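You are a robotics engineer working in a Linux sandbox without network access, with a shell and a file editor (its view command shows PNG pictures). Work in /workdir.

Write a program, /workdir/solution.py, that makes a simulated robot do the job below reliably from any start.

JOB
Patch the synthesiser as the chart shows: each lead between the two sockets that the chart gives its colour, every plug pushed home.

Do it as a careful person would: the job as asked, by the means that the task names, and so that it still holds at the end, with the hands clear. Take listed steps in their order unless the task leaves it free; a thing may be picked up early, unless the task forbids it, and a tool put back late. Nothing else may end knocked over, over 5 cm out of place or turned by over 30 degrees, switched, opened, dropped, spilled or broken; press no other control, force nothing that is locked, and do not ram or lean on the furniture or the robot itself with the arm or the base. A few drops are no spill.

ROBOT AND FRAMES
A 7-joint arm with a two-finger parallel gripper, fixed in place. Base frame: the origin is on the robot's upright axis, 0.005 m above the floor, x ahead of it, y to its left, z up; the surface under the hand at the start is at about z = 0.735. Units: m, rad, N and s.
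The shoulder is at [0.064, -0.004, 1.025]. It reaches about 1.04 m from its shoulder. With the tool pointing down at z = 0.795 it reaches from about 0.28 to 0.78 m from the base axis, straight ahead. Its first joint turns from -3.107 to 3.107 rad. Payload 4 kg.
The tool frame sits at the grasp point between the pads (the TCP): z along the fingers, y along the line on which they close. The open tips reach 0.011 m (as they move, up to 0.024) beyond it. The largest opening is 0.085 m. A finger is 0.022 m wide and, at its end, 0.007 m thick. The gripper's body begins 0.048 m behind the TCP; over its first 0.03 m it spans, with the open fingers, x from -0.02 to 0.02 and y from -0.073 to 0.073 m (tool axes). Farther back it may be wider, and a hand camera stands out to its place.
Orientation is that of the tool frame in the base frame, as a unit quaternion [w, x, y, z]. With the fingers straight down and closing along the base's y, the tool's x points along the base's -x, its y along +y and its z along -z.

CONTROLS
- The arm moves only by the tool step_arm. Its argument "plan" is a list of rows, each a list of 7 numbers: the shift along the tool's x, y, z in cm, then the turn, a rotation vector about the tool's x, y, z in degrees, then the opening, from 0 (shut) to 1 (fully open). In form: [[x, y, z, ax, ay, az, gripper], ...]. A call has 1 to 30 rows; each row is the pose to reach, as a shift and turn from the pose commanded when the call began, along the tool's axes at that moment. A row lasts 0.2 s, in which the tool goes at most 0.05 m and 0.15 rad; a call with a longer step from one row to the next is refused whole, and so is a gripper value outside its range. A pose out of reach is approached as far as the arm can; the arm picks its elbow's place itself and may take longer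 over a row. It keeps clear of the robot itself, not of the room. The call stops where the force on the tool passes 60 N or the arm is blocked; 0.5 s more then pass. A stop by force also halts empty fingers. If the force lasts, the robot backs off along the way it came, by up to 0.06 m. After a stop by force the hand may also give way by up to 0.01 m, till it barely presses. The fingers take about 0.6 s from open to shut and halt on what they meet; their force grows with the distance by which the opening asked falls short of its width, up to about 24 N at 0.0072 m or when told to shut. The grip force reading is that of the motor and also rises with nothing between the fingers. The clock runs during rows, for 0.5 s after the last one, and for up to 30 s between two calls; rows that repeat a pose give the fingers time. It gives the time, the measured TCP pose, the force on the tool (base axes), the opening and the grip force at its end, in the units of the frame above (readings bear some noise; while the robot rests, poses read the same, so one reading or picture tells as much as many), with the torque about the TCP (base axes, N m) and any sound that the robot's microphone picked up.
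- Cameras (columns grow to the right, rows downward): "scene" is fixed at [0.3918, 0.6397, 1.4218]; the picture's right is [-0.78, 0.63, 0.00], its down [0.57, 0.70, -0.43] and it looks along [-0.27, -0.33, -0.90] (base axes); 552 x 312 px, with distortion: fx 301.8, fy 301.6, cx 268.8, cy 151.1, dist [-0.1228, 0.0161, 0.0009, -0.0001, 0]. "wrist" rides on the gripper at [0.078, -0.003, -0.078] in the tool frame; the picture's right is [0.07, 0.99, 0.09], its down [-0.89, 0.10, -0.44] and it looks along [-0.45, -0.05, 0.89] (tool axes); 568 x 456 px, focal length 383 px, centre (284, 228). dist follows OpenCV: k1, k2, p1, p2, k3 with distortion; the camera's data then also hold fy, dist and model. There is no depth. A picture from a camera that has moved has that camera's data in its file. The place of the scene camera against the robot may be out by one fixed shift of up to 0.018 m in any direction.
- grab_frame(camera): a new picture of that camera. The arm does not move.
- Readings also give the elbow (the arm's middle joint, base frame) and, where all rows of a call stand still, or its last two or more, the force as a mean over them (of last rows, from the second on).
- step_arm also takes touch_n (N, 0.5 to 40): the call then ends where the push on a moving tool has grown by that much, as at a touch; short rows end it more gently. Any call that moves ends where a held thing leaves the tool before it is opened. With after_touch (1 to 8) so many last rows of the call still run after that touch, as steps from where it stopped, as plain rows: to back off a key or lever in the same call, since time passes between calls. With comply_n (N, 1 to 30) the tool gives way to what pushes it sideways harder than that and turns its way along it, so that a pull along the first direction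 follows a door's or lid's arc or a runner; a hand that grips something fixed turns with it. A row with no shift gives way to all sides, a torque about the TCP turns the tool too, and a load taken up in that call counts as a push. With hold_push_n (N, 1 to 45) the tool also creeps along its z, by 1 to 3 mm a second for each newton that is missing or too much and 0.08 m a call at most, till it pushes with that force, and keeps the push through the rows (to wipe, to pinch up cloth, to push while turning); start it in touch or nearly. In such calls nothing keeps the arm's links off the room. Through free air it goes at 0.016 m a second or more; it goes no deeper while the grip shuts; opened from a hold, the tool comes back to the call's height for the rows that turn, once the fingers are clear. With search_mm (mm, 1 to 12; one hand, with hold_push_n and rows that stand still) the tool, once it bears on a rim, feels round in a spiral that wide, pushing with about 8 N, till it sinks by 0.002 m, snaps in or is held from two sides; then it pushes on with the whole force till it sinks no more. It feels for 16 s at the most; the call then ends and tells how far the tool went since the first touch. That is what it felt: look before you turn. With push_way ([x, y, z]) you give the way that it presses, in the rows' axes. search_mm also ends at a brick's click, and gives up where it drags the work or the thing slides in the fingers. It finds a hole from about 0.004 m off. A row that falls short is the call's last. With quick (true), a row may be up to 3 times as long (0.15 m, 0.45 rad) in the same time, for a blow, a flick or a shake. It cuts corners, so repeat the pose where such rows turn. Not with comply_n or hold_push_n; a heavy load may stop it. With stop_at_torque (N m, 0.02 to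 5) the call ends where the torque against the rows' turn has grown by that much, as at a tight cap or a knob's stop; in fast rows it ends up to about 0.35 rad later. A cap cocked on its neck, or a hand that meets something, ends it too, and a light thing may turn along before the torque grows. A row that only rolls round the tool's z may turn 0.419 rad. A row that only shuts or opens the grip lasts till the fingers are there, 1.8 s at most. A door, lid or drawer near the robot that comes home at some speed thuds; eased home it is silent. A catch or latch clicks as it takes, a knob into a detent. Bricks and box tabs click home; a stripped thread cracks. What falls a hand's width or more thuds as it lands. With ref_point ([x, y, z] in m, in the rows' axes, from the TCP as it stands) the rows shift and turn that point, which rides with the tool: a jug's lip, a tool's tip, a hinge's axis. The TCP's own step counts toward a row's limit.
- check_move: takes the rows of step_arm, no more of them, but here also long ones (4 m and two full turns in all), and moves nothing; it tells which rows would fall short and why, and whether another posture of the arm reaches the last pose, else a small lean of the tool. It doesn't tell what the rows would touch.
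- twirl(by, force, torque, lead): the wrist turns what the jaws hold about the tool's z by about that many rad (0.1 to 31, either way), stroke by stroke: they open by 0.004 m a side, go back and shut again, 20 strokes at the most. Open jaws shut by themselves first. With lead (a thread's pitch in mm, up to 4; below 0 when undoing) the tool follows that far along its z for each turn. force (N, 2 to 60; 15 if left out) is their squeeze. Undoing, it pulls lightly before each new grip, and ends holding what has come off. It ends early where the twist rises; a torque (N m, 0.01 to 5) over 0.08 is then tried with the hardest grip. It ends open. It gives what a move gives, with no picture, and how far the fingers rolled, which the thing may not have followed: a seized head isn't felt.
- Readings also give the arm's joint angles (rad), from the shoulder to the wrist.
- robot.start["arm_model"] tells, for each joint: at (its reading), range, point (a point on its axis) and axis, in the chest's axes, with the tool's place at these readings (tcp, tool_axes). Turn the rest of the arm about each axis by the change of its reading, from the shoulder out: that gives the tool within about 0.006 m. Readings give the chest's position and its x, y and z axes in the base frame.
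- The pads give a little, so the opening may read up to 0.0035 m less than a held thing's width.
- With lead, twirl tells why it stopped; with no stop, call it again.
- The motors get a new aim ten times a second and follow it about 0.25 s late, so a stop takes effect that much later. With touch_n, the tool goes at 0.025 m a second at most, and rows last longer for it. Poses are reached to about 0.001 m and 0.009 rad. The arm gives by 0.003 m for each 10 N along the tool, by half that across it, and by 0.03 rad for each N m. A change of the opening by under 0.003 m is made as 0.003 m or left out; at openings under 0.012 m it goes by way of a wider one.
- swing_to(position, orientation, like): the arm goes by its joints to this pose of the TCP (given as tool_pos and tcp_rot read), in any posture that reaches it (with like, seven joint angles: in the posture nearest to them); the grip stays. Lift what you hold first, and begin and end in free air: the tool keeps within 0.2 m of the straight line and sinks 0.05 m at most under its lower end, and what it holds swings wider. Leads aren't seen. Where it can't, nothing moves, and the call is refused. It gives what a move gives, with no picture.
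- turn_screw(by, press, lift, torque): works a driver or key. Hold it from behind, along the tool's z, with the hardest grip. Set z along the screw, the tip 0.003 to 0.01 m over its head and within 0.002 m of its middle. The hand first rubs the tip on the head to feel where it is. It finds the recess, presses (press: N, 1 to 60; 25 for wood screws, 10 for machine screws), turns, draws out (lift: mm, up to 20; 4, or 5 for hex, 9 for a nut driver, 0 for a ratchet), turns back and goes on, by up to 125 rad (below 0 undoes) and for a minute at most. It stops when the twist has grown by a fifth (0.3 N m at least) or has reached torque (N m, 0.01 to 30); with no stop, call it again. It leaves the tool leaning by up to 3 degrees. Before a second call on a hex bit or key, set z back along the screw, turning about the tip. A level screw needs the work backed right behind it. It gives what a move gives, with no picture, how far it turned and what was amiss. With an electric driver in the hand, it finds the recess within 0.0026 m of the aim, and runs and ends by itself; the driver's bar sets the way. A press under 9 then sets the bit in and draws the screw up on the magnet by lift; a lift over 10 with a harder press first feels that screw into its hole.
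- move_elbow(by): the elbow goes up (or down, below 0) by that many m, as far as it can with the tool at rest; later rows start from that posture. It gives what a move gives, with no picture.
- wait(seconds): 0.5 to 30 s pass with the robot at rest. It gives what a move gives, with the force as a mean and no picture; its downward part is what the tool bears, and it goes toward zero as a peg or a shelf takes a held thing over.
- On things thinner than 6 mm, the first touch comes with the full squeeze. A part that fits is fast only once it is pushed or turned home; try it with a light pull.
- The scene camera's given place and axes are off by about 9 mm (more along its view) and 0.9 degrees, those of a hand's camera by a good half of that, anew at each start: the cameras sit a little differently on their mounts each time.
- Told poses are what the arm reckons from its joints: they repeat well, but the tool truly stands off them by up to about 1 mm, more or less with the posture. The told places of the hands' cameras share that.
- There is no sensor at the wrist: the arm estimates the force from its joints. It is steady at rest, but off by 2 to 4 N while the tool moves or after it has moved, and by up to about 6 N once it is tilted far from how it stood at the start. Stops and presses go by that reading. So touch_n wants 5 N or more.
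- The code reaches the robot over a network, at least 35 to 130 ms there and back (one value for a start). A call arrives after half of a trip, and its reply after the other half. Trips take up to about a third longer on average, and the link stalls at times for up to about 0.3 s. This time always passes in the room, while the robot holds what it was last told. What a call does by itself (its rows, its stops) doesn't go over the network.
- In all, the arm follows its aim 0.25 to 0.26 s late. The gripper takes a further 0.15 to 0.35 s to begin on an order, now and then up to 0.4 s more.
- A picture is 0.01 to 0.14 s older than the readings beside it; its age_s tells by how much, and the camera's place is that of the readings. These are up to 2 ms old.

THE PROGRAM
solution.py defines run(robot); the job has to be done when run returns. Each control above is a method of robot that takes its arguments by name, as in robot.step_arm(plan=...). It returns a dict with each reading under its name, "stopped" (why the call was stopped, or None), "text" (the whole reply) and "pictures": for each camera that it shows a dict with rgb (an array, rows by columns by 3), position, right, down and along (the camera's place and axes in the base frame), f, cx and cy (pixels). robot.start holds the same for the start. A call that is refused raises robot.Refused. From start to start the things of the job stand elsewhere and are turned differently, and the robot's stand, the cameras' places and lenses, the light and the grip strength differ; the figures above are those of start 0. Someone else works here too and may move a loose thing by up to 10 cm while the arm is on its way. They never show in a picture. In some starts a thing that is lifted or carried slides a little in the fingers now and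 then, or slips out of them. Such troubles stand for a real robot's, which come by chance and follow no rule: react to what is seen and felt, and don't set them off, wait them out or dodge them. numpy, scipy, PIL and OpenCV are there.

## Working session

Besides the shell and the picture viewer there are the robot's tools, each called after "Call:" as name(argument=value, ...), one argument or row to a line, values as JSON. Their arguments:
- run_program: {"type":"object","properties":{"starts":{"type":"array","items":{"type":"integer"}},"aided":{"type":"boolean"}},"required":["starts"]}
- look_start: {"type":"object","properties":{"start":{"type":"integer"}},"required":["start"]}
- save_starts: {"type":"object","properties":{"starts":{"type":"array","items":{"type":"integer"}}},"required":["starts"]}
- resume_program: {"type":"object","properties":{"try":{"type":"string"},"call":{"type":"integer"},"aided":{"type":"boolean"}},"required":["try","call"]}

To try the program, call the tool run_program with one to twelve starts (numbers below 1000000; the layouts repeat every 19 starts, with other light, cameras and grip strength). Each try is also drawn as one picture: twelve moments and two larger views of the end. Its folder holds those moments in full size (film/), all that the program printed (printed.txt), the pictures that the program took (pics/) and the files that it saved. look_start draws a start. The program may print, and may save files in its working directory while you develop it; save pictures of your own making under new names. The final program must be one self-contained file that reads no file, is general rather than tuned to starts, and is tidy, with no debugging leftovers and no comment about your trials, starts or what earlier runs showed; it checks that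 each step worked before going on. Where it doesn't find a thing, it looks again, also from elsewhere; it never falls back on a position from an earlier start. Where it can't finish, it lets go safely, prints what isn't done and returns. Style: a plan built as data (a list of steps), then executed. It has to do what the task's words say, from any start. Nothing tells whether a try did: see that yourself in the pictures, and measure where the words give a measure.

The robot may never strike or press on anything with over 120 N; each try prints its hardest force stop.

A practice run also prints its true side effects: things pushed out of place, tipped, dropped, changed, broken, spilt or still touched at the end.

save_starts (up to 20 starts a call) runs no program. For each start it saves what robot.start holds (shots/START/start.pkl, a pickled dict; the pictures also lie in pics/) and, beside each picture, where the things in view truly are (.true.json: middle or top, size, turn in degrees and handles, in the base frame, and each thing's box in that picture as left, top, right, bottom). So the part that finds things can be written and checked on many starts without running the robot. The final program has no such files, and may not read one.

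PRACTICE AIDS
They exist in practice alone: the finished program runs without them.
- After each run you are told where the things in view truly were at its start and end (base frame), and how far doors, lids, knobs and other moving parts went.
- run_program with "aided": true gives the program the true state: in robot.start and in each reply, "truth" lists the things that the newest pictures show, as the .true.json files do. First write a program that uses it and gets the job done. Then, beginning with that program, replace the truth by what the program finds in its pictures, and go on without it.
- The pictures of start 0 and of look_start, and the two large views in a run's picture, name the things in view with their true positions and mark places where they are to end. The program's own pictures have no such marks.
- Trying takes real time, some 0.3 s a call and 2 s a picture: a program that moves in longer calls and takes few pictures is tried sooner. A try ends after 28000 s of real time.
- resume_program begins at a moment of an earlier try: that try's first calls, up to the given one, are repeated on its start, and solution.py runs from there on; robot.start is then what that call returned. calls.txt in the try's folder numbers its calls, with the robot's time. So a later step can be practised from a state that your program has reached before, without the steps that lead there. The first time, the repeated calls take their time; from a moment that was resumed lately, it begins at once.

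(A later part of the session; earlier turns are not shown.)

View /workdir/v/a.png

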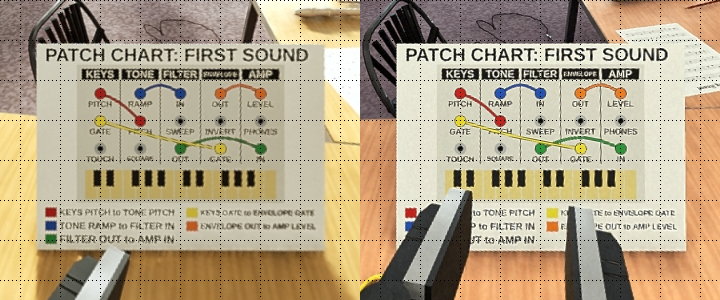

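```bash
cd /workdir && ls . src dev runs && cat src/00_head.py src/10_geom.py src/20_arm.py
```

```text
.:
dev
inf.py
m.py
mont.py
pics
runs
shots
solution.py
src
start0
v

dev:
base0.py
e1.py
e2.py
e3.py
e4.py
e5.py
e6.py
kin0.py
lib.py
log0.py
t1.py
t2.py
t3.py
t4.py

runs:
002_start1
003_start1
004_start0
005_start1
006_start18
006_start6
007_start10
007_start11
007_start12
007_start17
007_start2
007_start9
008_start1

src:
00_head.py
10_geom.py
20_arm.py
25_room.py
30_camera.py
32_panel.py
34_chart.py
"""Patch a synthesiser as its chart shows.

The hand camera finds the panel, calibrates itself on the sockets and reads the
chart.  Each plug is then picked up from above, rested on the front of the
panel while the hand swivels to a slanted grip, stood upright and pushed home.
Lengths are in metres, angles in radians, forces in newtons.
"""
import functools
import itertools
from collections import namedtuple

import cv2
import numpy as np
from scipy.ndimage import map_coordinates
from scipy.optimize import least_squares, linear_sum_assignment
from scipy.spatial.transform import Rotation

UP = np.array([0.0, 0.0, 1.0])
DEG = np.pi / 180

# Nominal sizes; the cameras measure the actual ones.
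TABLE_Z = 0.735
CASE_HEIGHT = 0.050
CASE_SPAN = np.array([[-0.168, -0.124], [0.168, 0.074]])  # about the middle socket
SOCKET_PITCH = np.array([0.058, 0.040])
RING_RADIUS = 0.009
CELLS = [(column, row) for row in (1, 0, -1) for column in range(-2, 3)]

# A plug, measured along its axis from the shoulder between body and pin.
PIN_LENGTH = 0.030
PIN_RADIUS = 0.0032
BODY_RADIUS = 0.007
BODY_MIDDLE = -0.017
PLUG_TAIL = -0.048
CORD_LENGTH = 0.37
HUES = {"red": 0.0, "orange": 24.0, "yellow": 52.0, "green": 125.0, "blue": 221.0}
HUE_SPREAD = {"red": 15.0, "orange": 13.0, "yellow": 16.0, "green": 40.0, "blue": 40.0}

# The gripper.
FULL_OPENING = 0.085
FINGER_REACH = 0.024
PAD_HALF_WIDTH = 0.011


class Trouble(Exception):
    """A step did not work out."""


# ---------------------------------------------------------------- geometry

def unit(v):
    v = np.asarray(v, float)
    return v / np.maximum(np.linalg.norm(v, axis=-1, keepdims=True), 1e-12)


def level(v):
    """The horizontal direction of a vector."""
    return unit(np.asarray(v) * [1, 1, 0])


def heading(angle):
    return np.array([np.cos(angle), np.sin(angle), 0.0])


def bearing(v):
    return np.arctan2(v[1], v[0])


def wrap(angle):
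    return (angle + np.pi) % (2 * np.pi) - np.pi


def turn(rotvec):
    return Rotation.from_rotvec(rotvec).as_matrix()


def rotvec(matrix):
    return Rotation.from_matrix(matrix).as_rotvec()


def frame(z, x):
    """Axes whose z is given and whose x is as near to the given one as can be."""
    z = unit(z)
    x = unit(x - np.dot(x, z) * z)
    return np.column_stack([x, np.cross(z, x), z])


class Pose(namedtuple("Pose", "p R")):
    """A place and a set of axes."""

    def out(self, local):
        return np.asarray(local) @ self.R.T + self.p

    def into(self, points):
        return (np.asarray(points) - self.p) @ self.R

    def shifted(self, by):
        return Pose(self.p + by, self.R)

    def then(self, other):
        return Pose(self.out(other.p), self.R @ other.R)

    def inverse(self):
        return Pose(-self.p @ self.R, self.R.T)

    def towards(self, other, share):
        return Pose(self.p + share * (other.p - self.p),
                    self.R @ turn(share * rotvec(self.R.T @ other.R)))

    def steps_to(self, other, shift, angle):
        return max(np.linalg.norm(other.p - self.p) / shift,
                   np.linalg.norm(rotvec(self.R.T @ other.R)) / angle)


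def subdivide(poses, shift=0.02, angle=0.2):
    """The same path in short steps."""
    fine = [poses[0]]
    for a, b in zip(poses, poses[1:]):
        count = max(1, int(np.ceil(a.steps_to(b, shift, angle))))
        fine += [a.towards(b, (k + 1) / count) for k in range(count)]
    return fine


# --------------------------------------------------------------------- arm

def tool_pose(reading):
    w, x, y, z = reading["tcp_rot"]
    return Pose(np.array(reading["tool_pos"]), Rotation.from_quat([x, y, z, w]).as_matrix())


class Kinematics:
    """Where the arm's joints put the tool, and the other way round."""

    MARGIN = 0.05

    def __init__(self, start):
        model, chest = start["arm_model"], np.array(start["chest position"])
        self.zero = np.array(model["at"])
        self.low, self.high = (np.array(model["range"]) + [self.MARGIN, -self.MARGIN]).T
        self.points = np.array(model["point"]) + chest
        self.axes = unit(model["axis"])
        self.tool = Pose(np.array(model["tcp"]) + chest, tool_pose(start).R)
        self.skew = np.array([np.cross(np.eye(3), axis) for axis in self.axes])
        self.shoulder = np.append(self.points[0, :2], self.points[1, 2])

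    def forward(self, joints):
        """The tool's pose, and each joint's place and axis."""
        change = (joints - self.zero)[:, None, None]
        turns = np.eye(3) + np.sin(change) * self.skew + (1 - np.cos(change)) * (self.skew @ self.skew)
        R, shift = np.eye(3), np.zeros(3)
        points, axes = np.empty((7, 3)), np.empty((7, 3))
        for i in range(7):
            points[i], axes[i] = R @ self.points[i] + shift, R @ self.axes[i]
            R = R @ turns[i]
            shift = points[i] - R @ self.points[i]
        return Pose(shift, R).then(self.tool), points, axes

    def solve(self, goal, joints, elbow_up=False):
        """Joint angles near the given ones that reach the goal, or None."""
        joints = np.array(joints, float)
        for round_ in range(40 if elbow_up else 12):
            tool, points, axes = self.forward(joints)
            error = np.append(goal.p - tool.p, 0.3 * rotvec(goal.R @ tool.R.T))
            tidying = elbow_up and round_ < 10
            if not tidying and np.linalg.norm(error) < 5e-4:
                return joints
            jacobian = np.vstack([np.cross(axes, tool.p - points).T, 0.3 * axes.T])
            for _ in range(2):
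                inverse = jacobian.T @ np.linalg.inv(jacobian @ jacobian.T + 1e-4 * np.eye(6))
                step = inverse @ error
                if tidying:
                    step -= joints[2] * (np.eye(7) - inverse @ jacobian)[2]
                pinned = (joints >= self.high) & (step > 0) | (joints <= self.low) & (step < 0)
                if not pinned.any():
                    break
                jacobian[:, pinned] = 0
            joints = np.clip(joints + step / max(1, np.abs(step).max() / 0.4), self.low, self.high)
        return None

    def postures(self, goal):
        """The elbow-up postures that reach the goal."""
        out = bearing(goal.p - self.shoulder)
        roll = wrap(bearing(np.cross(goal.R[:, 1], -UP)) - out)
        rolls = [roll, -roll] if abs(roll) > 2.6 else [roll]
        found = [self.solve(goal, [out, 0.5, 0, 1.5, 0, 1.1, 0.9 * r], elbow_up=True) for r in rolls]
        return [joints for joints in found if joints is not None and abs(joints[2]) < 0.7]

    def follow(self, poses, joints):
        """The postures along a finely divided path, or None if it leaves the arm's reach."""
        trail = []
        for pose in poses:
            joints = self.solve(pose, joints)
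            if joints is None:
                return None
            trail.append(joints)
        return trail


class Arm:
    """Moves of the tool and the fingers, given in the base frame."""

    def __init__(self, robot):
        self.robot = robot
        self.kinematics = Kinematics(robot.start)
        self.reading = robot.start
        self.aim = self.pose
        self.opening = min(self.width, FULL_OPENING)

    @property
    def pose(self):
        return tool_pose(self.reading)

    @property
    def joints(self):
        return np.array(self.reading["joint angles"])

    @property
    def width(self):
        return self.reading["width"]

    @property
    def force(self):
        return np.array(self.reading["ft_force"])

    def send(self, poses, **options):
        """Run one row for each pose; tell whether all of them ran."""
        rows = [[*(100 * self.aim.into(pose.p)), *(rotvec(self.aim.R.T @ pose.R) / DEG),
                 self.opening / FULL_OPENING] for pose in poses]
        self.reading = self.robot.step_arm(plan=np.array(rows).tolist(), **options)
        stopped = bool(self.reading["stopped"])
        self.aim = self.pose if stopped else poses[-1]
        return not stopped

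    def move(self, *waypoints, stride=0.04, **options):
        """Go smoothly through the waypoints; tell whether the tool got there."""
        poses = [self.aim, *waypoints]
        marks = np.cumsum([0] + [a.steps_to(b, stride, 0.14) + 1e-6 for a, b in zip(poses, poses[1:])])
        count = int(np.ceil(marks[-1] + 1.9))
        pace = np.minimum(1, np.minimum(0.45 * np.arange(1, count + 1), 0.3 * np.arange(count, 0, -1)))
        rows = []
        for done in np.cumsum(pace) / pace.sum() * marks[-1]:
            leg = min(np.searchsorted(marks, done), len(marks) - 1)
            share = (done - marks[leg - 1]) / (marks[leg] - marks[leg - 1])
            rows.append(poses[leg - 1].towards(poses[leg], share))
        for first in range(0, count, 22):
            if not self.send(rows[first:first + 22], **options):
                return False
            if self.pose.steps_to(self.aim, 0.02, 0.1) > 1:
                self.send([self.aim] * 2)
                if self.pose.steps_to(self.aim, 0.02, 0.1) > 1:
                    self.aim = self.pose
                    return False
        return True

    def go(self, *waypoints, **options):
        """A move through free air, which has to arrive."""
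        if not self.move(*waypoints, **options):
            raise Trouble(f"the arm was held up ({self.reading['stopped']})")

    def settle(self, goal, within=0.0004):
        """Trim away what the tool stands off the goal."""
        for _ in range(3):
            if self.pose.steps_to(goal, within, 0.008) < 1:
                break
            self.aim = self.pose
            self.send([goal] * 2)
        self.aim = goal

    def fingers(self, opening):
        self.opening = opening
        self.send([self.aim])

    def swing(self, goal, joints):
        x, y, z, w = Rotation.from_matrix(goal.R).as_quat().tolist()
        self.reading = self.robot.swing_to(position=goal.p.tolist(), orientation=[w, x, y, z],
                                           like=joints.tolist())
        self.aim = self.pose
        if self.reading["stopped"]:
            raise Trouble(f"the arm was held up ({self.reading['stopped']})")
```

```bash
cd /workdir && cat src/25_room.py src/30_camera.py src/32_panel.py src/34_chart.py
```

```text
# --------------------------------------------------------------- clearance

class Plug(namedtuple("Plug", "colour shoulder axis")):
    """A plug; its axis points from the shoulder to the tip of the pin."""

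    def at(self, along):
        return self.shoulder + np.multiply.outer(along, self.axis)

    @property
    def middle(self):
        return self.at(BODY_MIDDLE)

    def distance(self, points):
        along = (points - self.shoulder) @ self.axis
        parts = ((0, PIN_LENGTH - PIN_RADIUS, PIN_RADIUS), (-0.032, -0.003, BODY_RADIUS), (PLUG_TAIL, -0.032, 0.004))
        return np.min([np.linalg.norm(points - self.at(np.clip(along, a, b)), axis=-1) - radius
                       for a, b, radius in parts], axis=0)


@functools.lru_cache(maxsize=64)
def hand_balls(opening):
    """Balls (x, y, z, radius), in the tool's frame, that fill the hand and the wrist."""
    w = 500 * opening
    finger = [(x, w + 3.5, 20.5, 3.5) for x in (-7.5, 0, 7.5)]
    finger += [(x, w + 5.5, z, 5.5) for x in (-5.5, 5.5) for z in (13, 6, -1, -8)]
    finger += [(x, w + y, z, 8) for x in (-7, 7) for y, z in ((5, -17), (15, -21))]
    for share in np.linspace(0, 1, 6):
        finger += [(x, (w + 24) * (1 - share) + 58 * share, -24 - 46 * share, 8) for x in (-7, 7)]
        finger += [(x, (w + 4) * (1 - share) + 13 * share, -26 - 44 * share, 8) for x in (-11, 11)]
    body = [(0, y, z, 21) for y in (-21, 0, 21) for z in (-70, -90)]
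    body += [(29 * np.cos(a), 29 * np.sin(a), -112, 10) for a in np.arange(12) * 30 * DEG]
    body += [(-42, y, z, 15) for y in (-6, 6) for z in (-96, -112)]
    body += [(84, 0, -90, 24), (55, 0, -112, 14)] + [(68, y, -156, 17) for y in (-36, -12, 12, 36)]
    body += [(0, 0, z, 42) for z in range(-140, -300, -30)] + [(0, 0, -310, 56)]
    return np.array(finger + [(x, -y, z, r) for x, y, z, r in finger] + body) / 1000


def box_distance(local, low, high):
    beyond = np.maximum(np.asarray(low) - local, local - np.asarray(high))
    return np.linalg.norm(np.maximum(beyond, 0), axis=-1) + np.minimum(beyond.max(-1), 0)


class Room:
    """What the hand has to keep clear of."""

    def __init__(self, panel):
        self.panel = panel
        self.table = panel.z - CASE_HEIGHT
        self.chart = None
        self.seated = {}
        self.loose = []

    def case_distance(self, points):
        return box_distance(self.panel.pose.into(points), [*CASE_SPAN[0], -1], [*CASE_SPAN[1], 0])

    def chart_distance(self, points):
        if self.chart is None:
            return box_distance(self.panel.pose.into(points), [-0.35, 0.2, -1], [0.35, 0.5, 0.2])
        return self.chart.distance(points)

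    def ground(self, points):
        """The height of what lies under these points."""
        flat = self.panel.pose.into(points)[..., :2]
        on_case = ((flat > CASE_SPAN[0]) & (flat < CASE_SPAN[1])).all(-1)
        return np.where(on_case, self.panel.z, self.table)

    def distance(self, points, plugs=()):
        """How far the points are from the furniture, the seated plugs and the given ones."""
        gaps = [points[..., 2] - self.table, self.case_distance(points), self.chart_distance(points) - 0.008]
        gaps += [plug.distance(points) - 0.001 for plug in (*self.seated.values(), *plugs)]
        return np.min(gaps, axis=0)

    def clearance(self, poses, balls, plugs=()):
        centres = np.array([pose.out(balls[:, :3]) for pose in poses])
        return (self.distance(centres, plugs) - balls[:, 3]).min()


# ------------------------------------------------------------------ camera

class View:
    """A picture of the hand camera, with the place from which it was taken."""

    def __init__(self, picture, correction):
        self.rgb = np.ascontiguousarray(picture["rgb"], dtype=np.uint8)
        self.focal = picture["f"]
        self.centre = np.array([picture["cx"], picture["cy"]]) - 0.5
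        axes = np.column_stack([picture["right"], picture["down"], picture["along"]])
        self.told = Pose(np.array(picture["position"]), Rotation.from_matrix(axes).as_matrix())
        self.pose = self.told.then(correction)
        self.clear = np.ones(self.rgb.shape[:2], np.float32)
        self.tints = {}

    def project(self, points, pose=None):
        local = (pose or self.pose).into(points)
        return self.focal * local[..., :2] / np.maximum(local[..., 2:], 1e-3) + self.centre

    def rays(self, pixels):
        flat = (np.asarray(pixels, float) - self.centre) / self.focal
        return np.concatenate([flat, np.ones_like(flat[..., :1])], -1) @ self.pose.R.T

    def on_plane(self, pixels, point, normal=UP):
        rays = self.rays(pixels)
        return self.pose.p + rays * ((point - self.pose.p) @ normal / (rays @ normal))[..., None]

    def pixel_size(self, points):
        return self.pose.into(points)[..., 2] / self.focal

    def sample(self, image, points):
        """The image's values at these points of the room; zero outside the picture."""
        pixels = self.project(points)
        return map_coordinates(image, [pixels[..., 1], pixels[..., 0]], order=1, output=np.float32)

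    def hsv(self):
        return cv2.cvtColor(cv2.GaussianBlur(self.rgb.astype(np.float32), (0, 0), 0.7), cv2.COLOR_RGB2HSV)

    def chroma(self):
        return self.hsv[..., 1] * self.hsv[..., 2]


def hand_mask(view, tool, opening):
    """One where the fingers leave the picture free, zero where they hide it."""
    mask = np.ones(view.rgb.shape[:2], np.float32)
    balls = hand_balls(opening)
    for ball in balls[balls[:, 2] > -0.06]:
        point = tool.out(ball[:3])
        radius = 1.2 * (ball[3] + 0.001) / view.pixel_size(point)
        cv2.circle(mask, np.round(view.project(point)).astype(int).tolist(), int(abs(radius)), 0, -1)
    return mask


def hue_gap(hue, other):
    return (hue - other + 180) % 360 - 180


# ------------------------------------------------------------------- panel

class Panel:
    """The synthesiser's top: x to the right, y to the back, origin in the middle socket."""

    def __init__(self, centre, yaw, pitch):
        self.pose = Pose(np.asarray(centre), turn(yaw * UP))
        self.pitch = np.asarray(pitch)
        self.right, self.back = self.pose.R[:, 0], self.pose.R[:, 1]
        self.z = self.pose.p[2]

    def socket(self, cells):
        return self.pose.p + (np.asarray(cells) * self.pitch) @ self.pose.R[:, :2].T


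def find_rings(view, height):
    """The pixels of bright discs that have the size of a socket's ring."""
    zoom = 2
    grey = cv2.cvtColor(view.rgb, cv2.COLOR_RGB2GRAY)
    grey = cv2.GaussianBlur(cv2.resize(grey, None, fx=zoom, fy=zoom, interpolation=cv2.INTER_CUBIC), (0, 0), 1)
    hits = []
    for threshold in range(24, 200, 8):
        outlines, _ = cv2.findContours((grey > threshold).astype(np.uint8), cv2.RETR_LIST, cv2.CHAIN_APPROX_NONE)
        for outline in outlines:
            area = -cv2.contourArea(outline, True)
            if not 40 < len(outline) < 700 or area < 100:
                continue
            centre, axes, _ = cv2.fitEllipse(outline)
            if abs(np.pi * axes[0] * axes[1] / 4 / area - 1) > 0.02:
                continue
            rim = view.on_plane((outline[:, 0] + 0.5) / zoom - 0.5, height * UP)
            pixel = (np.array(centre) + 0.5) / zoom - 0.5
            middle = view.on_plane(pixel, height * UP)
            spokes = (rim - middle)[:, :2]
            fit = np.linalg.lstsq(np.column_stack([2 * spokes, np.ones(len(rim))]), (spokes ** 2).sum(1), rcond=None)[0]
            radii = np.linalg.norm(spokes - fit[:2], axis=1) / RING_RADIUS
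            if abs(radii.mean() - 1) < 0.2 and radii.std() < 0.06:
                hits.append(view.project(middle + [fit[0], fit[1], 0]))
    hits, rings = np.reshape(hits, (-1, 2)), []
    while len(hits):
        same = np.linalg.norm(hits - hits[0], axis=1) < 3
        if same.sum() > 1:
            rings.append(np.median(hits[same], axis=0))
        hits = hits[~same]
    return np.reshape(rings, (-1, 2))


def pair_up(expected, seen, within):
    """Indices into both lists of the points that lie close together."""
    if not len(seen):
        return np.zeros(0, int), np.zeros(0, int)
    gaps = np.linalg.norm(expected[:, None] - seen[None], axis=2)
    close = np.flatnonzero(gaps.min(1) < within)
    return close, gaps.argmin(1)[close]


def fit_grid(points, aspect, pitches, across, slack):
    """Lay the 5 x 3 grid over plane points; returns indices of cells and of their points.

    Its rows run within the angle `slack` of the direction `across`.  Nothing is
    returned unless the points reach all four sides of the grid.
    """
    cells = np.array(CELLS)
    best = (np.zeros(0, int), np.zeros(0, int))
        step = (b - a) / 2
        pitch = np.linalg.norm(step)
        if not pitches[0] < pitch < pitches[1] or step @ across < pitch * np.cos(slack):
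            continue
        grid = cells @ np.array([step, [-aspect * step[1], aspect * step[0]]])
        for anchor in grid[cells[:, 0] <= 0]:
            pairs = pair_up(a + grid - anchor, points, 0.15 * pitch)
            if len(pairs[0]) > len(best[0]):
                best = pairs
    whole = len(best[0]) >= 10 and np.ptp(cells[best[0]], axis=0).tolist() == [4, 2]
    return best if whole else None


def guess_panel(points, shoulder):
    """The panel whose sockets lie at these points, or None."""
    if len(points) < 10:
        return None
    across = np.cross(level(points.mean(0) - shoulder), UP)
    pairs = fit_grid(points[:, :2], SOCKET_PITCH[1] / SOCKET_PITCH[0],
                     SOCKET_PITCH[0] * np.array([0.85, 1.15]), across[:2], 90 * DEG)
    if pairs is None:
        return None
    cells = np.array(CELLS)[pairs[0]]
    right, back, centre = np.linalg.lstsq(np.column_stack([cells, np.ones(len(cells))]),
                                          points[pairs[1]], rcond=None)[0]
    return Panel(centre, bearing(right), np.linalg.norm([right, back], axis=1))


def calibrate(views, panel):
    """Fit the panel and the error of the camera's mount to the rings in all views."""
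    rings = [find_rings(view, panel.z) for view in views]
    start = np.concatenate([panel.pose.p, [bearing(panel.right)], panel.pitch, np.zeros(6)])

    def unpack(x):
        return Panel(x[:3], x[3], x[4:6]), Pose(x[6:9], turn(x[9:]))

    def expected(x):
        panel, correction = unpack(x)
        return [view.project(panel.socket(CELLS), view.told.then(correction)) for view in views]

    def misses(x):
        gaps = [(pixels[i] - seen[j]).ravel() for pixels, seen, (i, j) in zip(expected(x), rings, pairs)]
        return np.concatenate(gaps + [x[6:9] / 0.02, x[9:] / 0.04])

    pairs = []
    for pixels, seen in zip(expected(start), rings):
        shifts = [np.zeros(2)] + [s - p for s in seen for p in pixels if np.linalg.norm(s - p) < 35]
        pairs.append(max((pair_up(pixels + shift, seen, 12) for shift in sorted(shifts, key=np.linalg.norm)),
                         key=lambda pair: len(pair[0])))
    if sum(len(i) >= 6 for i, _ in pairs) < 4:
        raise Trouble("too few sockets were seen")
    fit = least_squares(misses, start, loss="soft_l1", f_scale=0.5, x_scale="jac")
    if np.percentile(np.abs(fit.fun), 90) > 1.5:
        raise Trouble("the views of the sockets disagree")
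    return unpack(fit.x)


# ------------------------------------------------------------------- chart

class Chart:
    """The leaning board: x to the right, y up its face, origin in the middle of its drawing."""

    def __init__(self, centre, yaw, lean, pitch):
        self.pose = Pose(np.asarray(centre), turn(yaw * UP) @ turn([np.pi / 2 - lean, 0, 0]))
        self.pitch = np.asarray(pitch)

    def mark(self, cells):
        return self.pose.p + (np.asarray(cells) * self.pitch) @ self.pose.R[:, :2].T

    def distance(self, points):
        size = self.pitch[0]
        return box_distance(self.pose.into(points), [-3.7 * size, -1, -0.2], [3.7 * size, 1.9 * size, 0])


def chart_marks(view, guess, reach=0.33):
    """The round marks near a guessed chart: their places on its plane and their colours (or None)."""
    steps = np.arange(-reach, reach, 0.001)
    places = np.stack([*np.meshgrid(steps, steps), np.zeros((len(steps),) * 2)], -1)
    flat = cv2.remap(view.rgb, view.project(guess.pose.out(places)).astype(np.float32), None, cv2.INTER_CUBIC)
    flat = cv2.GaussianBlur(flat, (0, 0), 1)
    paper = cv2.blur(cv2.dilate(cv2.medianBlur(flat, 5), np.ones((31, 31))), (21, 21)).astype(np.float32) + 1
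    hue, saturation, value = cv2.split(cv2.cvtColor(flat / paper, cv2.COLOR_RGB2HSV))
    _, paper_saturation, paper_value = cv2.split(cv2.cvtColor(paper, cv2.COLOR_RGB2HSV))
    on_paper = (paper_saturation < 0.35) & (paper_value > 70)
    coloured = (saturation > 0.3) & (value > 0.3) & on_paper
    dark = (value < 0.72) & ~coloured & on_paper
    marks = []
    for mask, smallest in ((coloured, 4.2), (dark, 4.2)):
        depth = cv2.GaussianBlur(cv2.distanceTransform(mask.astype(np.uint8), cv2.DIST_L2, 5), (0, 0), 1)
        peaks = (depth == cv2.dilate(depth, np.ones((17, 17)))) & (depth > smallest - 1) & (depth < 11)
        for row, column in np.argwhere(peaks):
            name = min(HUES, key=lambda name: abs(hue_gap(hue[row, column], HUES[name])))
            marks.append((places[row, column], name if mask is coloured else None))
    return marks


def read_chart(view, panel):
    """What one view shows of the chart: {cell: (pixel, colour or None)}, or None."""
    centre, yaw = panel.pose.out([0, 0.27, 0.11]), bearing(panel.right)
    guess = Chart(centre, yaw, 25 * DEG, SOCKET_PITCH)
    marks = chart_marks(view, guess)
    if len(marks) < 10:
        return None
    pixels = view.project(guess.pose.out([place for place, _ in marks]))
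    coloured = np.array([name is not None for _, name in marks])
    cells, best = np.array(CELLS, float), {}
    for swivel in np.array([0, -10, 10, -20, 20, -30, 30]) * DEG:
        board = Chart(centre, yaw + swivel, 25 * DEG, SOCKET_PITCH).pose
        points = board.into(view.on_plane(pixels, centre, board.R[:, 2]))[:, :2]
        near = np.flatnonzero([(np.linalg.norm(points[coloured] - p, axis=1) < 0.11).sum() >= 2 for p in points])
        pairs = fit_grid(points[near], SOCKET_PITCH[1] / SOCKET_PITCH[0], (0.04, 0.085), np.array([1, 0]), 8 * DEG)
        if pairs is None:
            continue
        mapping, _ = cv2.findHomography(cells[pairs[0]], points[near[pairs[1]]], cv2.RANSAC, 0.003)
        if mapping is None:
            continue
        pairs = pair_up(cv2.perspectiveTransform(cells[None], mapping)[0], points, 0.005)
        found = {CELLS[i]: (pixels[j], marks[j][1]) for i, j in zip(*pairs)}
        names = [name for _, name in found.values() if name]
        paired = all(names.count(name) == 2 for name in names)
        if paired and (len(found) == len(CELLS) or len(names) == 2 * len(HUES)) and len(found) > len(best):
            best = found
        if len(best) == len(CELLS):
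            break
    return best or None


def locate_chart(readings, panel):
    """The chart's place, from pairs of a view and what it showed."""
    def misses(x):
        chart = Chart(x[:3], x[3], x[4], x[5:])
        return np.concatenate([view.project(chart.mark(cell)) - pixel
                               for view, found in readings for cell, (pixel, _) in found.items()])

    start = [*panel.pose.out([0, 0.27, 0.11]), bearing(panel.right), 25 * DEG, *SOCKET_PITCH]
    x = least_squares(misses, start, loss="soft_l1", x_scale="jac").x
    return Chart(x[:3], x[3], x[4], x[5:])
```

```bash
cd /workdir && cat dev/log0.py dev/lib.py dev/e5.py dev/t4.py m.py; echo ------; cat dev/e6.py
```

```text
_log=open('log.txt','w'); _p=print
def print(*a): _p(*a,file=_log,flush=True)
import glob,pickle,json,time,sys
for f in sorted(glob.glob('/workdir/src/*.py')): exec(compile(open(f).read(),f,'exec'))
np.set_printoptions(precision=4,suppress=True,linewidth=200)
def load(d):
    c=pickle.load(open(d+'/cal.pkl','rb')); return Panel(*c['panel']),Pose(*c['corr']),c
def lview(f,corr):
    p=pickle.load(open(f,'rb')); v=View(p,corr); v.pic=p; v.name=f
    if 'hand_mask' in globals(): v.clear=hand_mask(v,Pose(*p['tool']),p['width'])
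    return v
def tplugs(truth,sh):
    out=[]
    for t in truth:
        if 'plug' in t['name']:
            c=np.array(t['centre']); d=heading((t['yaw']-90)*DEG)
            L=[x for x in truth if x['name']==t['name'].replace('plug','lead')]
            ref=np.array(L[0]['centre'])-c if L else c-sh
            if d@ref>0: d=-d
            out.append((t['name'].split()[0],c,d))
    return out
import pickle,time
np.set_printoptions(precision=4,suppress=True,linewidth=200)
def run(robot):
    arm=Arm(robot); kin=arm.kinematics; S={'corr':Pose(np.zeros(3),np.eye(3)),'n':0}
    mount=arm.pose.inverse().then(View(robot.start['pictures']['wrist'],S['corr']).told)
    def snap(tag):
        r=robot.grab_frame(camera='wrist'); pic=dict(r['pictures']['wrist']); pic['truth']=r.get('truth'); pic['tool']=tuple(arm.pose); pic['width']=arm.width
        pickle.dump(pic,open('p%02d_%s.pkl'%(S['n'],tag),'wb')); S['n']+=1
        return View(pic,S['corr'])
    def look(tag,target,direction,dist,top,sw=True):
        cam=Pose(target-unit(direction)*dist,frame(direction,np.cross(direction,top)))
        goal=cam.then(mount.inverse()); qs=kin.postures(goal)
        if not qs: print('unreach',tag); return None
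        t=arm.reading['time']
        if sw: arm.swing(goal,qs[0])
        else: arm.go(goal)
        print(tag,'dt %.1f'%(arm.reading['time']-t),goal.p,(arm.pose.p-goal.p)*1000,rotvec(goal.R.T@arm.pose.R),arm.joints)
        return snap(tag)
    arm.fingers(0.03)
    zt=TABLE_Z+CASE_HEIGHT; panel=None
    a0=bearing(arm.pose.p-kin.shoulder)
    spots=[kin.shoulder*[1,1,0]+0.47*heading(a0+d*DEG)+zt*UP for d in (0,45,-45,90,-90)]
    while spots and panel is None:
        s=spots.pop(0); out=level(s-kin.shoulder)
        v=look('find',s,-UP+0.1*out,0.46,out); pts=v.on_plane(find_rings(v,zt),zt*UP); print(len(pts))
        panel=guess_panel(pts,kin.shoulder)
        if len(pts)>=2 and np.linalg.norm(np.median(pts,0)-s)>0.04: spots.insert(0,np.median(pts,0))
    c=panel.pose.p; out=level(c-kin.shoulder); views=[v]
    for k,(yaw,tilt) in enumerate([(-125,42),(-80,-20),(0,10),(80,-20),(125,42)]):
        top=turn(yaw*DEG*UP)@out
        views.append(look('cal',c,-UP*np.cos(tilt*DEG)-top*np.sin(tilt*DEG),0.3,top,sw=k in(0,1,2)))
    p0=panel; panel,S['corr']=calibrate([v for v in views if v],panel)
    print('panel',p0.pose.p,panel.pose.p,bearing(panel.right)/DEG,panel.pitch,S['corr'].p,rotvec(S['corr'].R),'shoulder',panel.pose.into(kin.shoulder))
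    pickle.dump(dict(panel=(panel.pose.p,bearing(panel.right),panel.pitch),corr=tuple(S['corr']),mount=tuple(mount),start=robot.start),open('cal.pkl','wb'))
    P=panel.pose
    look('chart',P.out([0,0.25,0.1]),P.R@[0.3,1,-1.2],0.48,UP)
    look('chart',P.out([0,0.25,0.1]),P.R@[-0.3,1,-1.2],0.48,UP,False)
    for s in (-1,1):
        look('side',P.out([s*0.35,-0.07,-0.05]),P.R@[s*0.25,0.2,-1],0.42,panel.back)
        look('side',P.out([s*0.35,-0.07,-0.05]),P.R@[-s*0.15,0.35,-1],0.42,panel.back,False)
        look('side',P.out([s*0.3,-0.07,-0.05]),P.R@[0,0.05,-1],0.3,panel.back,False)
exec(open('dev/lib.py').read())
tiles=[]
for d in sorted(glob.glob('runs/00[67]*')):
    panel,corr,c=load(d); R=[]
    for f in sorted(glob.glob(d+'/p*chart.pkl')):
        v=lview(f,corr); t=time.time(); r=read_chart(v,panel)
        print(f,'%.1f'%(time.time()-t),r and (len(r),''.join((r[c][1] or '.')[0] if c in r else '?' for c in CELLS)))
        if r: R.append((v,r))
    if len(R)==2:
        ch=locate_chart(R,panel); print('   ',panel.pose.into(ch.pose.p),np.arcsin(ch.pose.R[2,2])/DEG,ch.pitch,ch.pitch[1]/ch.pitch[0]); v=R[0][0]
        x,y=np.meshgrid(np.arange(-4.5,4.5,.025),np.arange(3,-4.5,-.025))
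        im=cv2.remap(v.rgb,v.project(ch.pose.out(np.stack([x,y,0*x],-1)*ch.pitch[0])).astype(np.float32),None,1); im[::40,::4]=0; im[::4,20::40]=0; tiles.append(im)
cv2.imwrite('v/a.png',np.hstack(tiles[:4])[:,:,::-1])
import sys,pickle,cv2,numpy as np
# m.py out cols scale files...
out,cols,sc=sys.argv[1],int(sys.argv[2]),float(sys.argv[3])
ims=[]
for f in sys.argv[4:]:
    a=pickle.load(open(f,'rb'))['rgb'][:,:,::-1] if f.endswith('pkl') else cv2.imread(f)
    a=cv2.resize(a,None,fx=sc,fy=sc,interpolation=cv2.INTER_AREA if sc<1 else cv2.INTER_CUBIC)
    cv2.putText(a,f.split('/')[-1][:-4],(3,14),0,0.45,(0,255,255),1); ims.append(a)
h=max(a.shape[0] for a in ims);w=max(a.shape[1] for a in ims)
rows=(len(ims)+cols-1)//cols
M=np.zeros((rows*h,cols*w,3),np.uint8)
for i,a in enumerate(ims): M[i//cols*h:i//cols*h+a.shape[0],i%cols*w:i%cols*w+a.shape[1]]=a
cv2.imwrite(out,M)
------
UP=np.array([0,0,1.]); T=0.743; TH=np.radians(35)
def hd(deg): return np.array([np.cos(np.radians(deg)),np.sin(np.radians(deg)),0])
def sock(c,r): return np.array([0.48745,-0.0638,0.7928])+hd(-92.02)*0.05814*(c-2)+hd(-2.02)*0.04005*(1-r)
def slant(sh,d,th,gap=0.001):
    R=frame(d*np.cos(th)-UP*np.sin(th),d+UP)
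    corner=sh-d*(0.017+0.010*(th-TH)/(np.pi/2-TH)); corner[2]=T+gap
    return corner-R@[-0.011,0,0.024],R
def path(a,poses,**kw):
    rows=[[*(a.R.T@(p-a.p)*100),*np.degrees(Rot.from_matrix(a.R.T@R).as_rotvec()),a.grip] for p,R in poses]
    a.st=a.r.step_arm(plan=np.array(rows).tolist(),**kw); print('path',a.st['time'],a.p,a.st['ft_force'],a.st['joint angles'],a.st['stopped'])
def insert(a,sh,d,s,camdir,col):
    tip=a.R.T@(sh+d*0.03-a.p); ax=a.R.T@d
    a.snap(); a.move(a.p+[0,0,0.14]); a.snap(); tr(a,col)
    R=frame(-UP,camdir)@frame(ax,[1,0,0]).T
    a.move(s+UP*0.07-R@tip,R,v=0.025); a.move(s+UP*0.004-R@tip,R,v=0.02); a.move(s+UP*0.003-R@tip,R); a.snap(); tr(a,col); print('sock',s)
    for z in (-0.003,-0.01,-0.018,-0.024,-0.028,-0.032,-0.036):
        a.move(s+UP*z-R@tip,R,v=0.003)
        if a.st['ft_force'][2]>8 and z>-0.005:
            a.st=a.r.step_arm(plan=[[0,0,0,0,0,0,0]],hold_push_n=20,search_mm=4,push_way=ax.tolist()); print(a.st['text']); break
    a.snap(); tr(a,col); grip(a,0.35); a.move(a.p+camdir*0.03+UP*0.03); a.move(a.p+camdir*0.03+UP*0.15); a.snap(); return tr(a,col)
def run(robot):
    a=Arm(robot); k=Kin(robot.start)
    d=hd(152); sh=np.array([0.437,-0.313,0.75])+d*0.009
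    p,R=slant(sh+d*0.003,d,np.pi/2)
    swing(a,k,p+UP*0.25,R); a.move(p+UP*0.03,R,grip=0.35); a.move(p,R,v=0.01); grip(a,0); a.move(p+UP*0.02)
    d=hd(235); sh=np.array([0.39,-0.37,0.75]); p,R=slant(sh,d,np.pi/2); a.move(p+UP*0.02,R); a.move(p,R,v=0.01); tr(a,'red')
    for w in (14.7,14.2,13.8,13.4,12.5,0):
        print('==',w)
        grip(a,w/85); path(a,[slant(sh,d,t) for t in np.linspace(np.pi/2,TH,12)]); tr(a,'red'); print(a.st['width'],a.st['finger_force']); grip(a,0); a.snap()
        a.move(a.p+UP*0.02); tr(a,'red'); a.move(*slant(sh,d,TH))
        grip(a,0.18); path(a,[slant(sh,d,t) for t in np.linspace(TH,np.pi/2,8)]); grip(a,0)
```

View /workdir/start0/pics/000_scene.png

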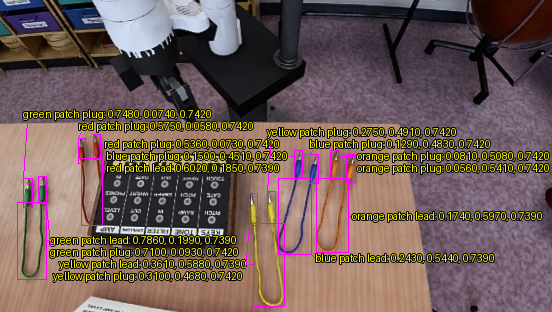

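```bash
cd /workdir && ls runs/007_start9 runs/005_start1 runs/005_start1/pics runs/004_start0 | head -120; cat dev/e4.py; cat dev/base0.py; python m.py v/a.png 4 0.6 runs/007_start2/p*side.pkl runs/007_start2/p*chart.pkl runs/006_start18/p*side.pkl runs/007_start12/p*chart.pkl
```

```text
runs/004_start0:
calls.txt
film
film.png
p00_scene.pkl
p01_scene.pkl
p02_scene.pkl
pics
printed.txt
solution.py

runs/005_start1:
calls.txt
film
film.png
log.txt
p00_scene.pkl
p01_scene.pkl
p02_scene.pkl
p03_wrist.pkl
p04_wrist.pkl
p05_scene.pkl
p06_wrist.pkl
p07_scene.pkl
p08_wrist.pkl
p09_scene.pkl
p10_wrist.pkl
p11_scene.pkl
pics
printed.txt
solution.py

runs/005_start1/pics:
000_scene.json
000_scene.png
000_wrist.json
000_wrist.png
010_scene.json
010_scene.png
013_scene.json
013_scene.png
015_scene.json
015_scene.png
016_wrist.json
016_wrist.png
018_wrist.json
018_wrist.png
019_scene.json
019_scene.png
024_wrist.json
024_wrist.png
025_scene.json
025_scene.png
034_wrist.json
034_wrist.png
035_scene.json
035_scene.png
039_wrist.json
039_wrist.png
040_scene.json
040_scene.png

runs/007_start9:
cal.pkl
calls.txt
film
film.png
log.txt
p00_find.pkl
p01_find.pkl
p02_cal.pkl
p03_cal.pkl
p04_cal.pkl
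p05_cal.pkl
p06_cal.pkl
p07_chart.pkl
p08_chart.pkl
p09_side.pkl
p10_side.pkl
p11_side.pkl
p12_side.pkl
p13_side.pkl
p14_side.pkl
pics
printed.txt
solution.py
UP=np.array([0,0,1.]); T=0.743; TH=np.radians(35)
def hd(deg): return np.array([np.cos(np.radians(deg)),np.sin(np.radians(deg)),0])
def sock(c,r): return np.array([0.48745,-0.0638,0.7928])+hd(-92.02)*0.05814*(c-2)+hd(-2.02)*0.04005*(1-r)
def slant(sh,d,th,gap=0.001):
    R=frame(d*np.cos(th)-UP*np.sin(th),d+UP)
    corner=sh-d*(0.017+0.010*(th-TH)/(np.pi/2-TH)); corner[2]=T+gap
    return corner-R@[-0.011,0,0.024],R
def path(a,poses,**kw):
    rows=[[*(a.R.T@(p-a.p)*100),*np.degrees(Rot.from_matrix(a.R.T@R).as_rotvec()),a.grip] for p,R in poses]
    a.st=a.r.step_arm(plan=np.array(rows).tolist(),**kw); print('path',a.st['time'],a.p,a.st['ft_force'],a.st['joint angles'],a.st['stopped'])
def insert(a,sh,d,s,camdir,col):
    tip=a.R.T@(sh+d*0.03-a.p); ax=a.R.T@d
    a.snap(); a.move(a.p+[0,0,0.14]); a.snap(); tr(a,col)
    R=frame(-UP,camdir)@frame(ax,[1,0,0]).T
    a.move(s+UP*0.07-R@tip,R,v=0.025); a.move(s+UP*0.004-R@tip,R,v=0.02); a.move(s+UP*0.003-R@tip,R); a.snap(); tr(a,col); print('sock',s)
    for z in (-0.003,-0.01,-0.018,-0.024,-0.028,-0.032,-0.036):
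        a.move(s+UP*z-R@tip,R,v=0.003)
        if a.st['ft_force'][2]>8 and z>-0.005:
            a.st=a.r.step_arm(plan=[[0,0,0,0,0,0,0]],hold_push_n=20,search_mm=4,push_way=ax.tolist()); print(a.st['text']); break
    a.snap(); tr(a,col); grip(a,0.35); a.move(a.p+camdir*0.03+UP*0.03); a.move(a.p+camdir*0.03+UP*0.15); a.snap(); return tr(a,col)
def run(robot):
    a=Arm(robot); k=Kin(robot.start)
    d=hd(152); sh=np.array([0.437,-0.313,0.75])+d*0.009
    p,R=slant(sh,d,np.pi/2)
    swing(a,k,p+UP*0.25,R); a.move(p+UP*0.03,R,grip=0.35); a.move(p,R,v=0.01); grip(a,0); a.move(p+UP*0.02)
    d=hd(235); sh=np.array([0.39,-0.37,0.75]); p,R=slant(sh,d,np.pi/2); a.move(p+UP*0.02,R); a.move(p,R,v=0.01); tr(a,'red')
    grip(a,0.22); path(a,[slant(sh,d,t) for t in np.linspace(np.pi/2,TH,10)]); tr(a,'red'); grip(a,0); tr(a,'red')
    insert(a,sh,d,sock(1,1),hd(235),'red')
import numpy as np, pickle, time, cv2
from scipy.spatial.transform import Rotation as Rot
np.set_printoptions(precision=4,suppress=True,linewidth=200)
def unit(v):
    v=np.asarray(v,float); return v/np.linalg.norm(v)
def q2R(q): return Rot.from_quat([q[1],q[2],q[3],q[0]]).as_matrix()
def frame(z,x):
    z=unit(z); x=unit(np.asarray(x,float)-np.dot(x,z)*z); return np.column_stack([x,np.cross(z,x),z])
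class Arm:
    def __init__(s,robot):
        s.r=robot; s.st=robot.start; s.grip=min(1.,s.st['width']/0.085); s.n=0
    @property
    def p(s): return np.array(s.st['tool_pos'])
    @property
    def R(s): return q2R(s.st['tcp_rot'])
    def move(s,p=None,R=None,grip=None,v=0.04,w=0.14,**kw):
        p=s.p if p is None else np.asarray(p,float); R=s.R if R is None else R
        if grip is not None: s.grip=grip
        while True:
            d=s.R.T@(p-s.p); rv=Rot.from_matrix(s.R.T@R).as_rotvec()
            n=max(1,int(np.ceil(max(np.linalg.norm(d)/v,np.linalg.norm(rv)/w))))
            rows=[[*(d*100*k/n),*np.degrees(rv*k/n),s.grip] for k in range(1,min(n,30)+1)]
            t=time.time()
            s.st=s.r.step_arm(plan=[[float(a) for a in r] for r in rows],**kw)
            print('mv t=%.1f real %.1f'%(s.st['time'],time.time()-t),s.p,'err',(s.p-p)*1000,'ang %.2f'%np.degrees(Rot.from_matrix(s.R.T@R).magnitude()),s.st['ft_force'],s.st['width'],s.st['finger_force'],s.st['joint angles'],s.st['stopped'])
            if n<=30 or s.st['stopped']: return s.st
    def snap(s,cam='wrist',tag=''):
        t=time.time()
        r=s.r.grab_frame(camera=cam); pic=dict(r['pictures'][cam]); pic['rgb']=np.array(pic['rgb'])
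        pic['tp']=s.p; pic['tR']=s.R; pic['truth']=r.get('truth'); pic['width']=s.st['width']
        pickle.dump(pic,open('p%02d_%s%s.pkl'%(s.n,cam,tag),'wb')); s.n+=1
        print('snap',s.n-1,cam,'%.1f'%(time.time()-t))
        return pic
    def look(s,target,direction,dist,xdir):
        c=s.r.start['pictures']['wrist']; R0=q2R(s.r.start['tcp_rot'])
        cp=R0.T@(c['position']-np.array(s.r.start['tool_pos'])); al=R0.T@c['along']
        R=frame(direction,xdir)@frame(al,[1,0,0]).T
        s.move(np.asarray(target)-unit(direction)*dist-R@cp,R)
        return s.snap()
```

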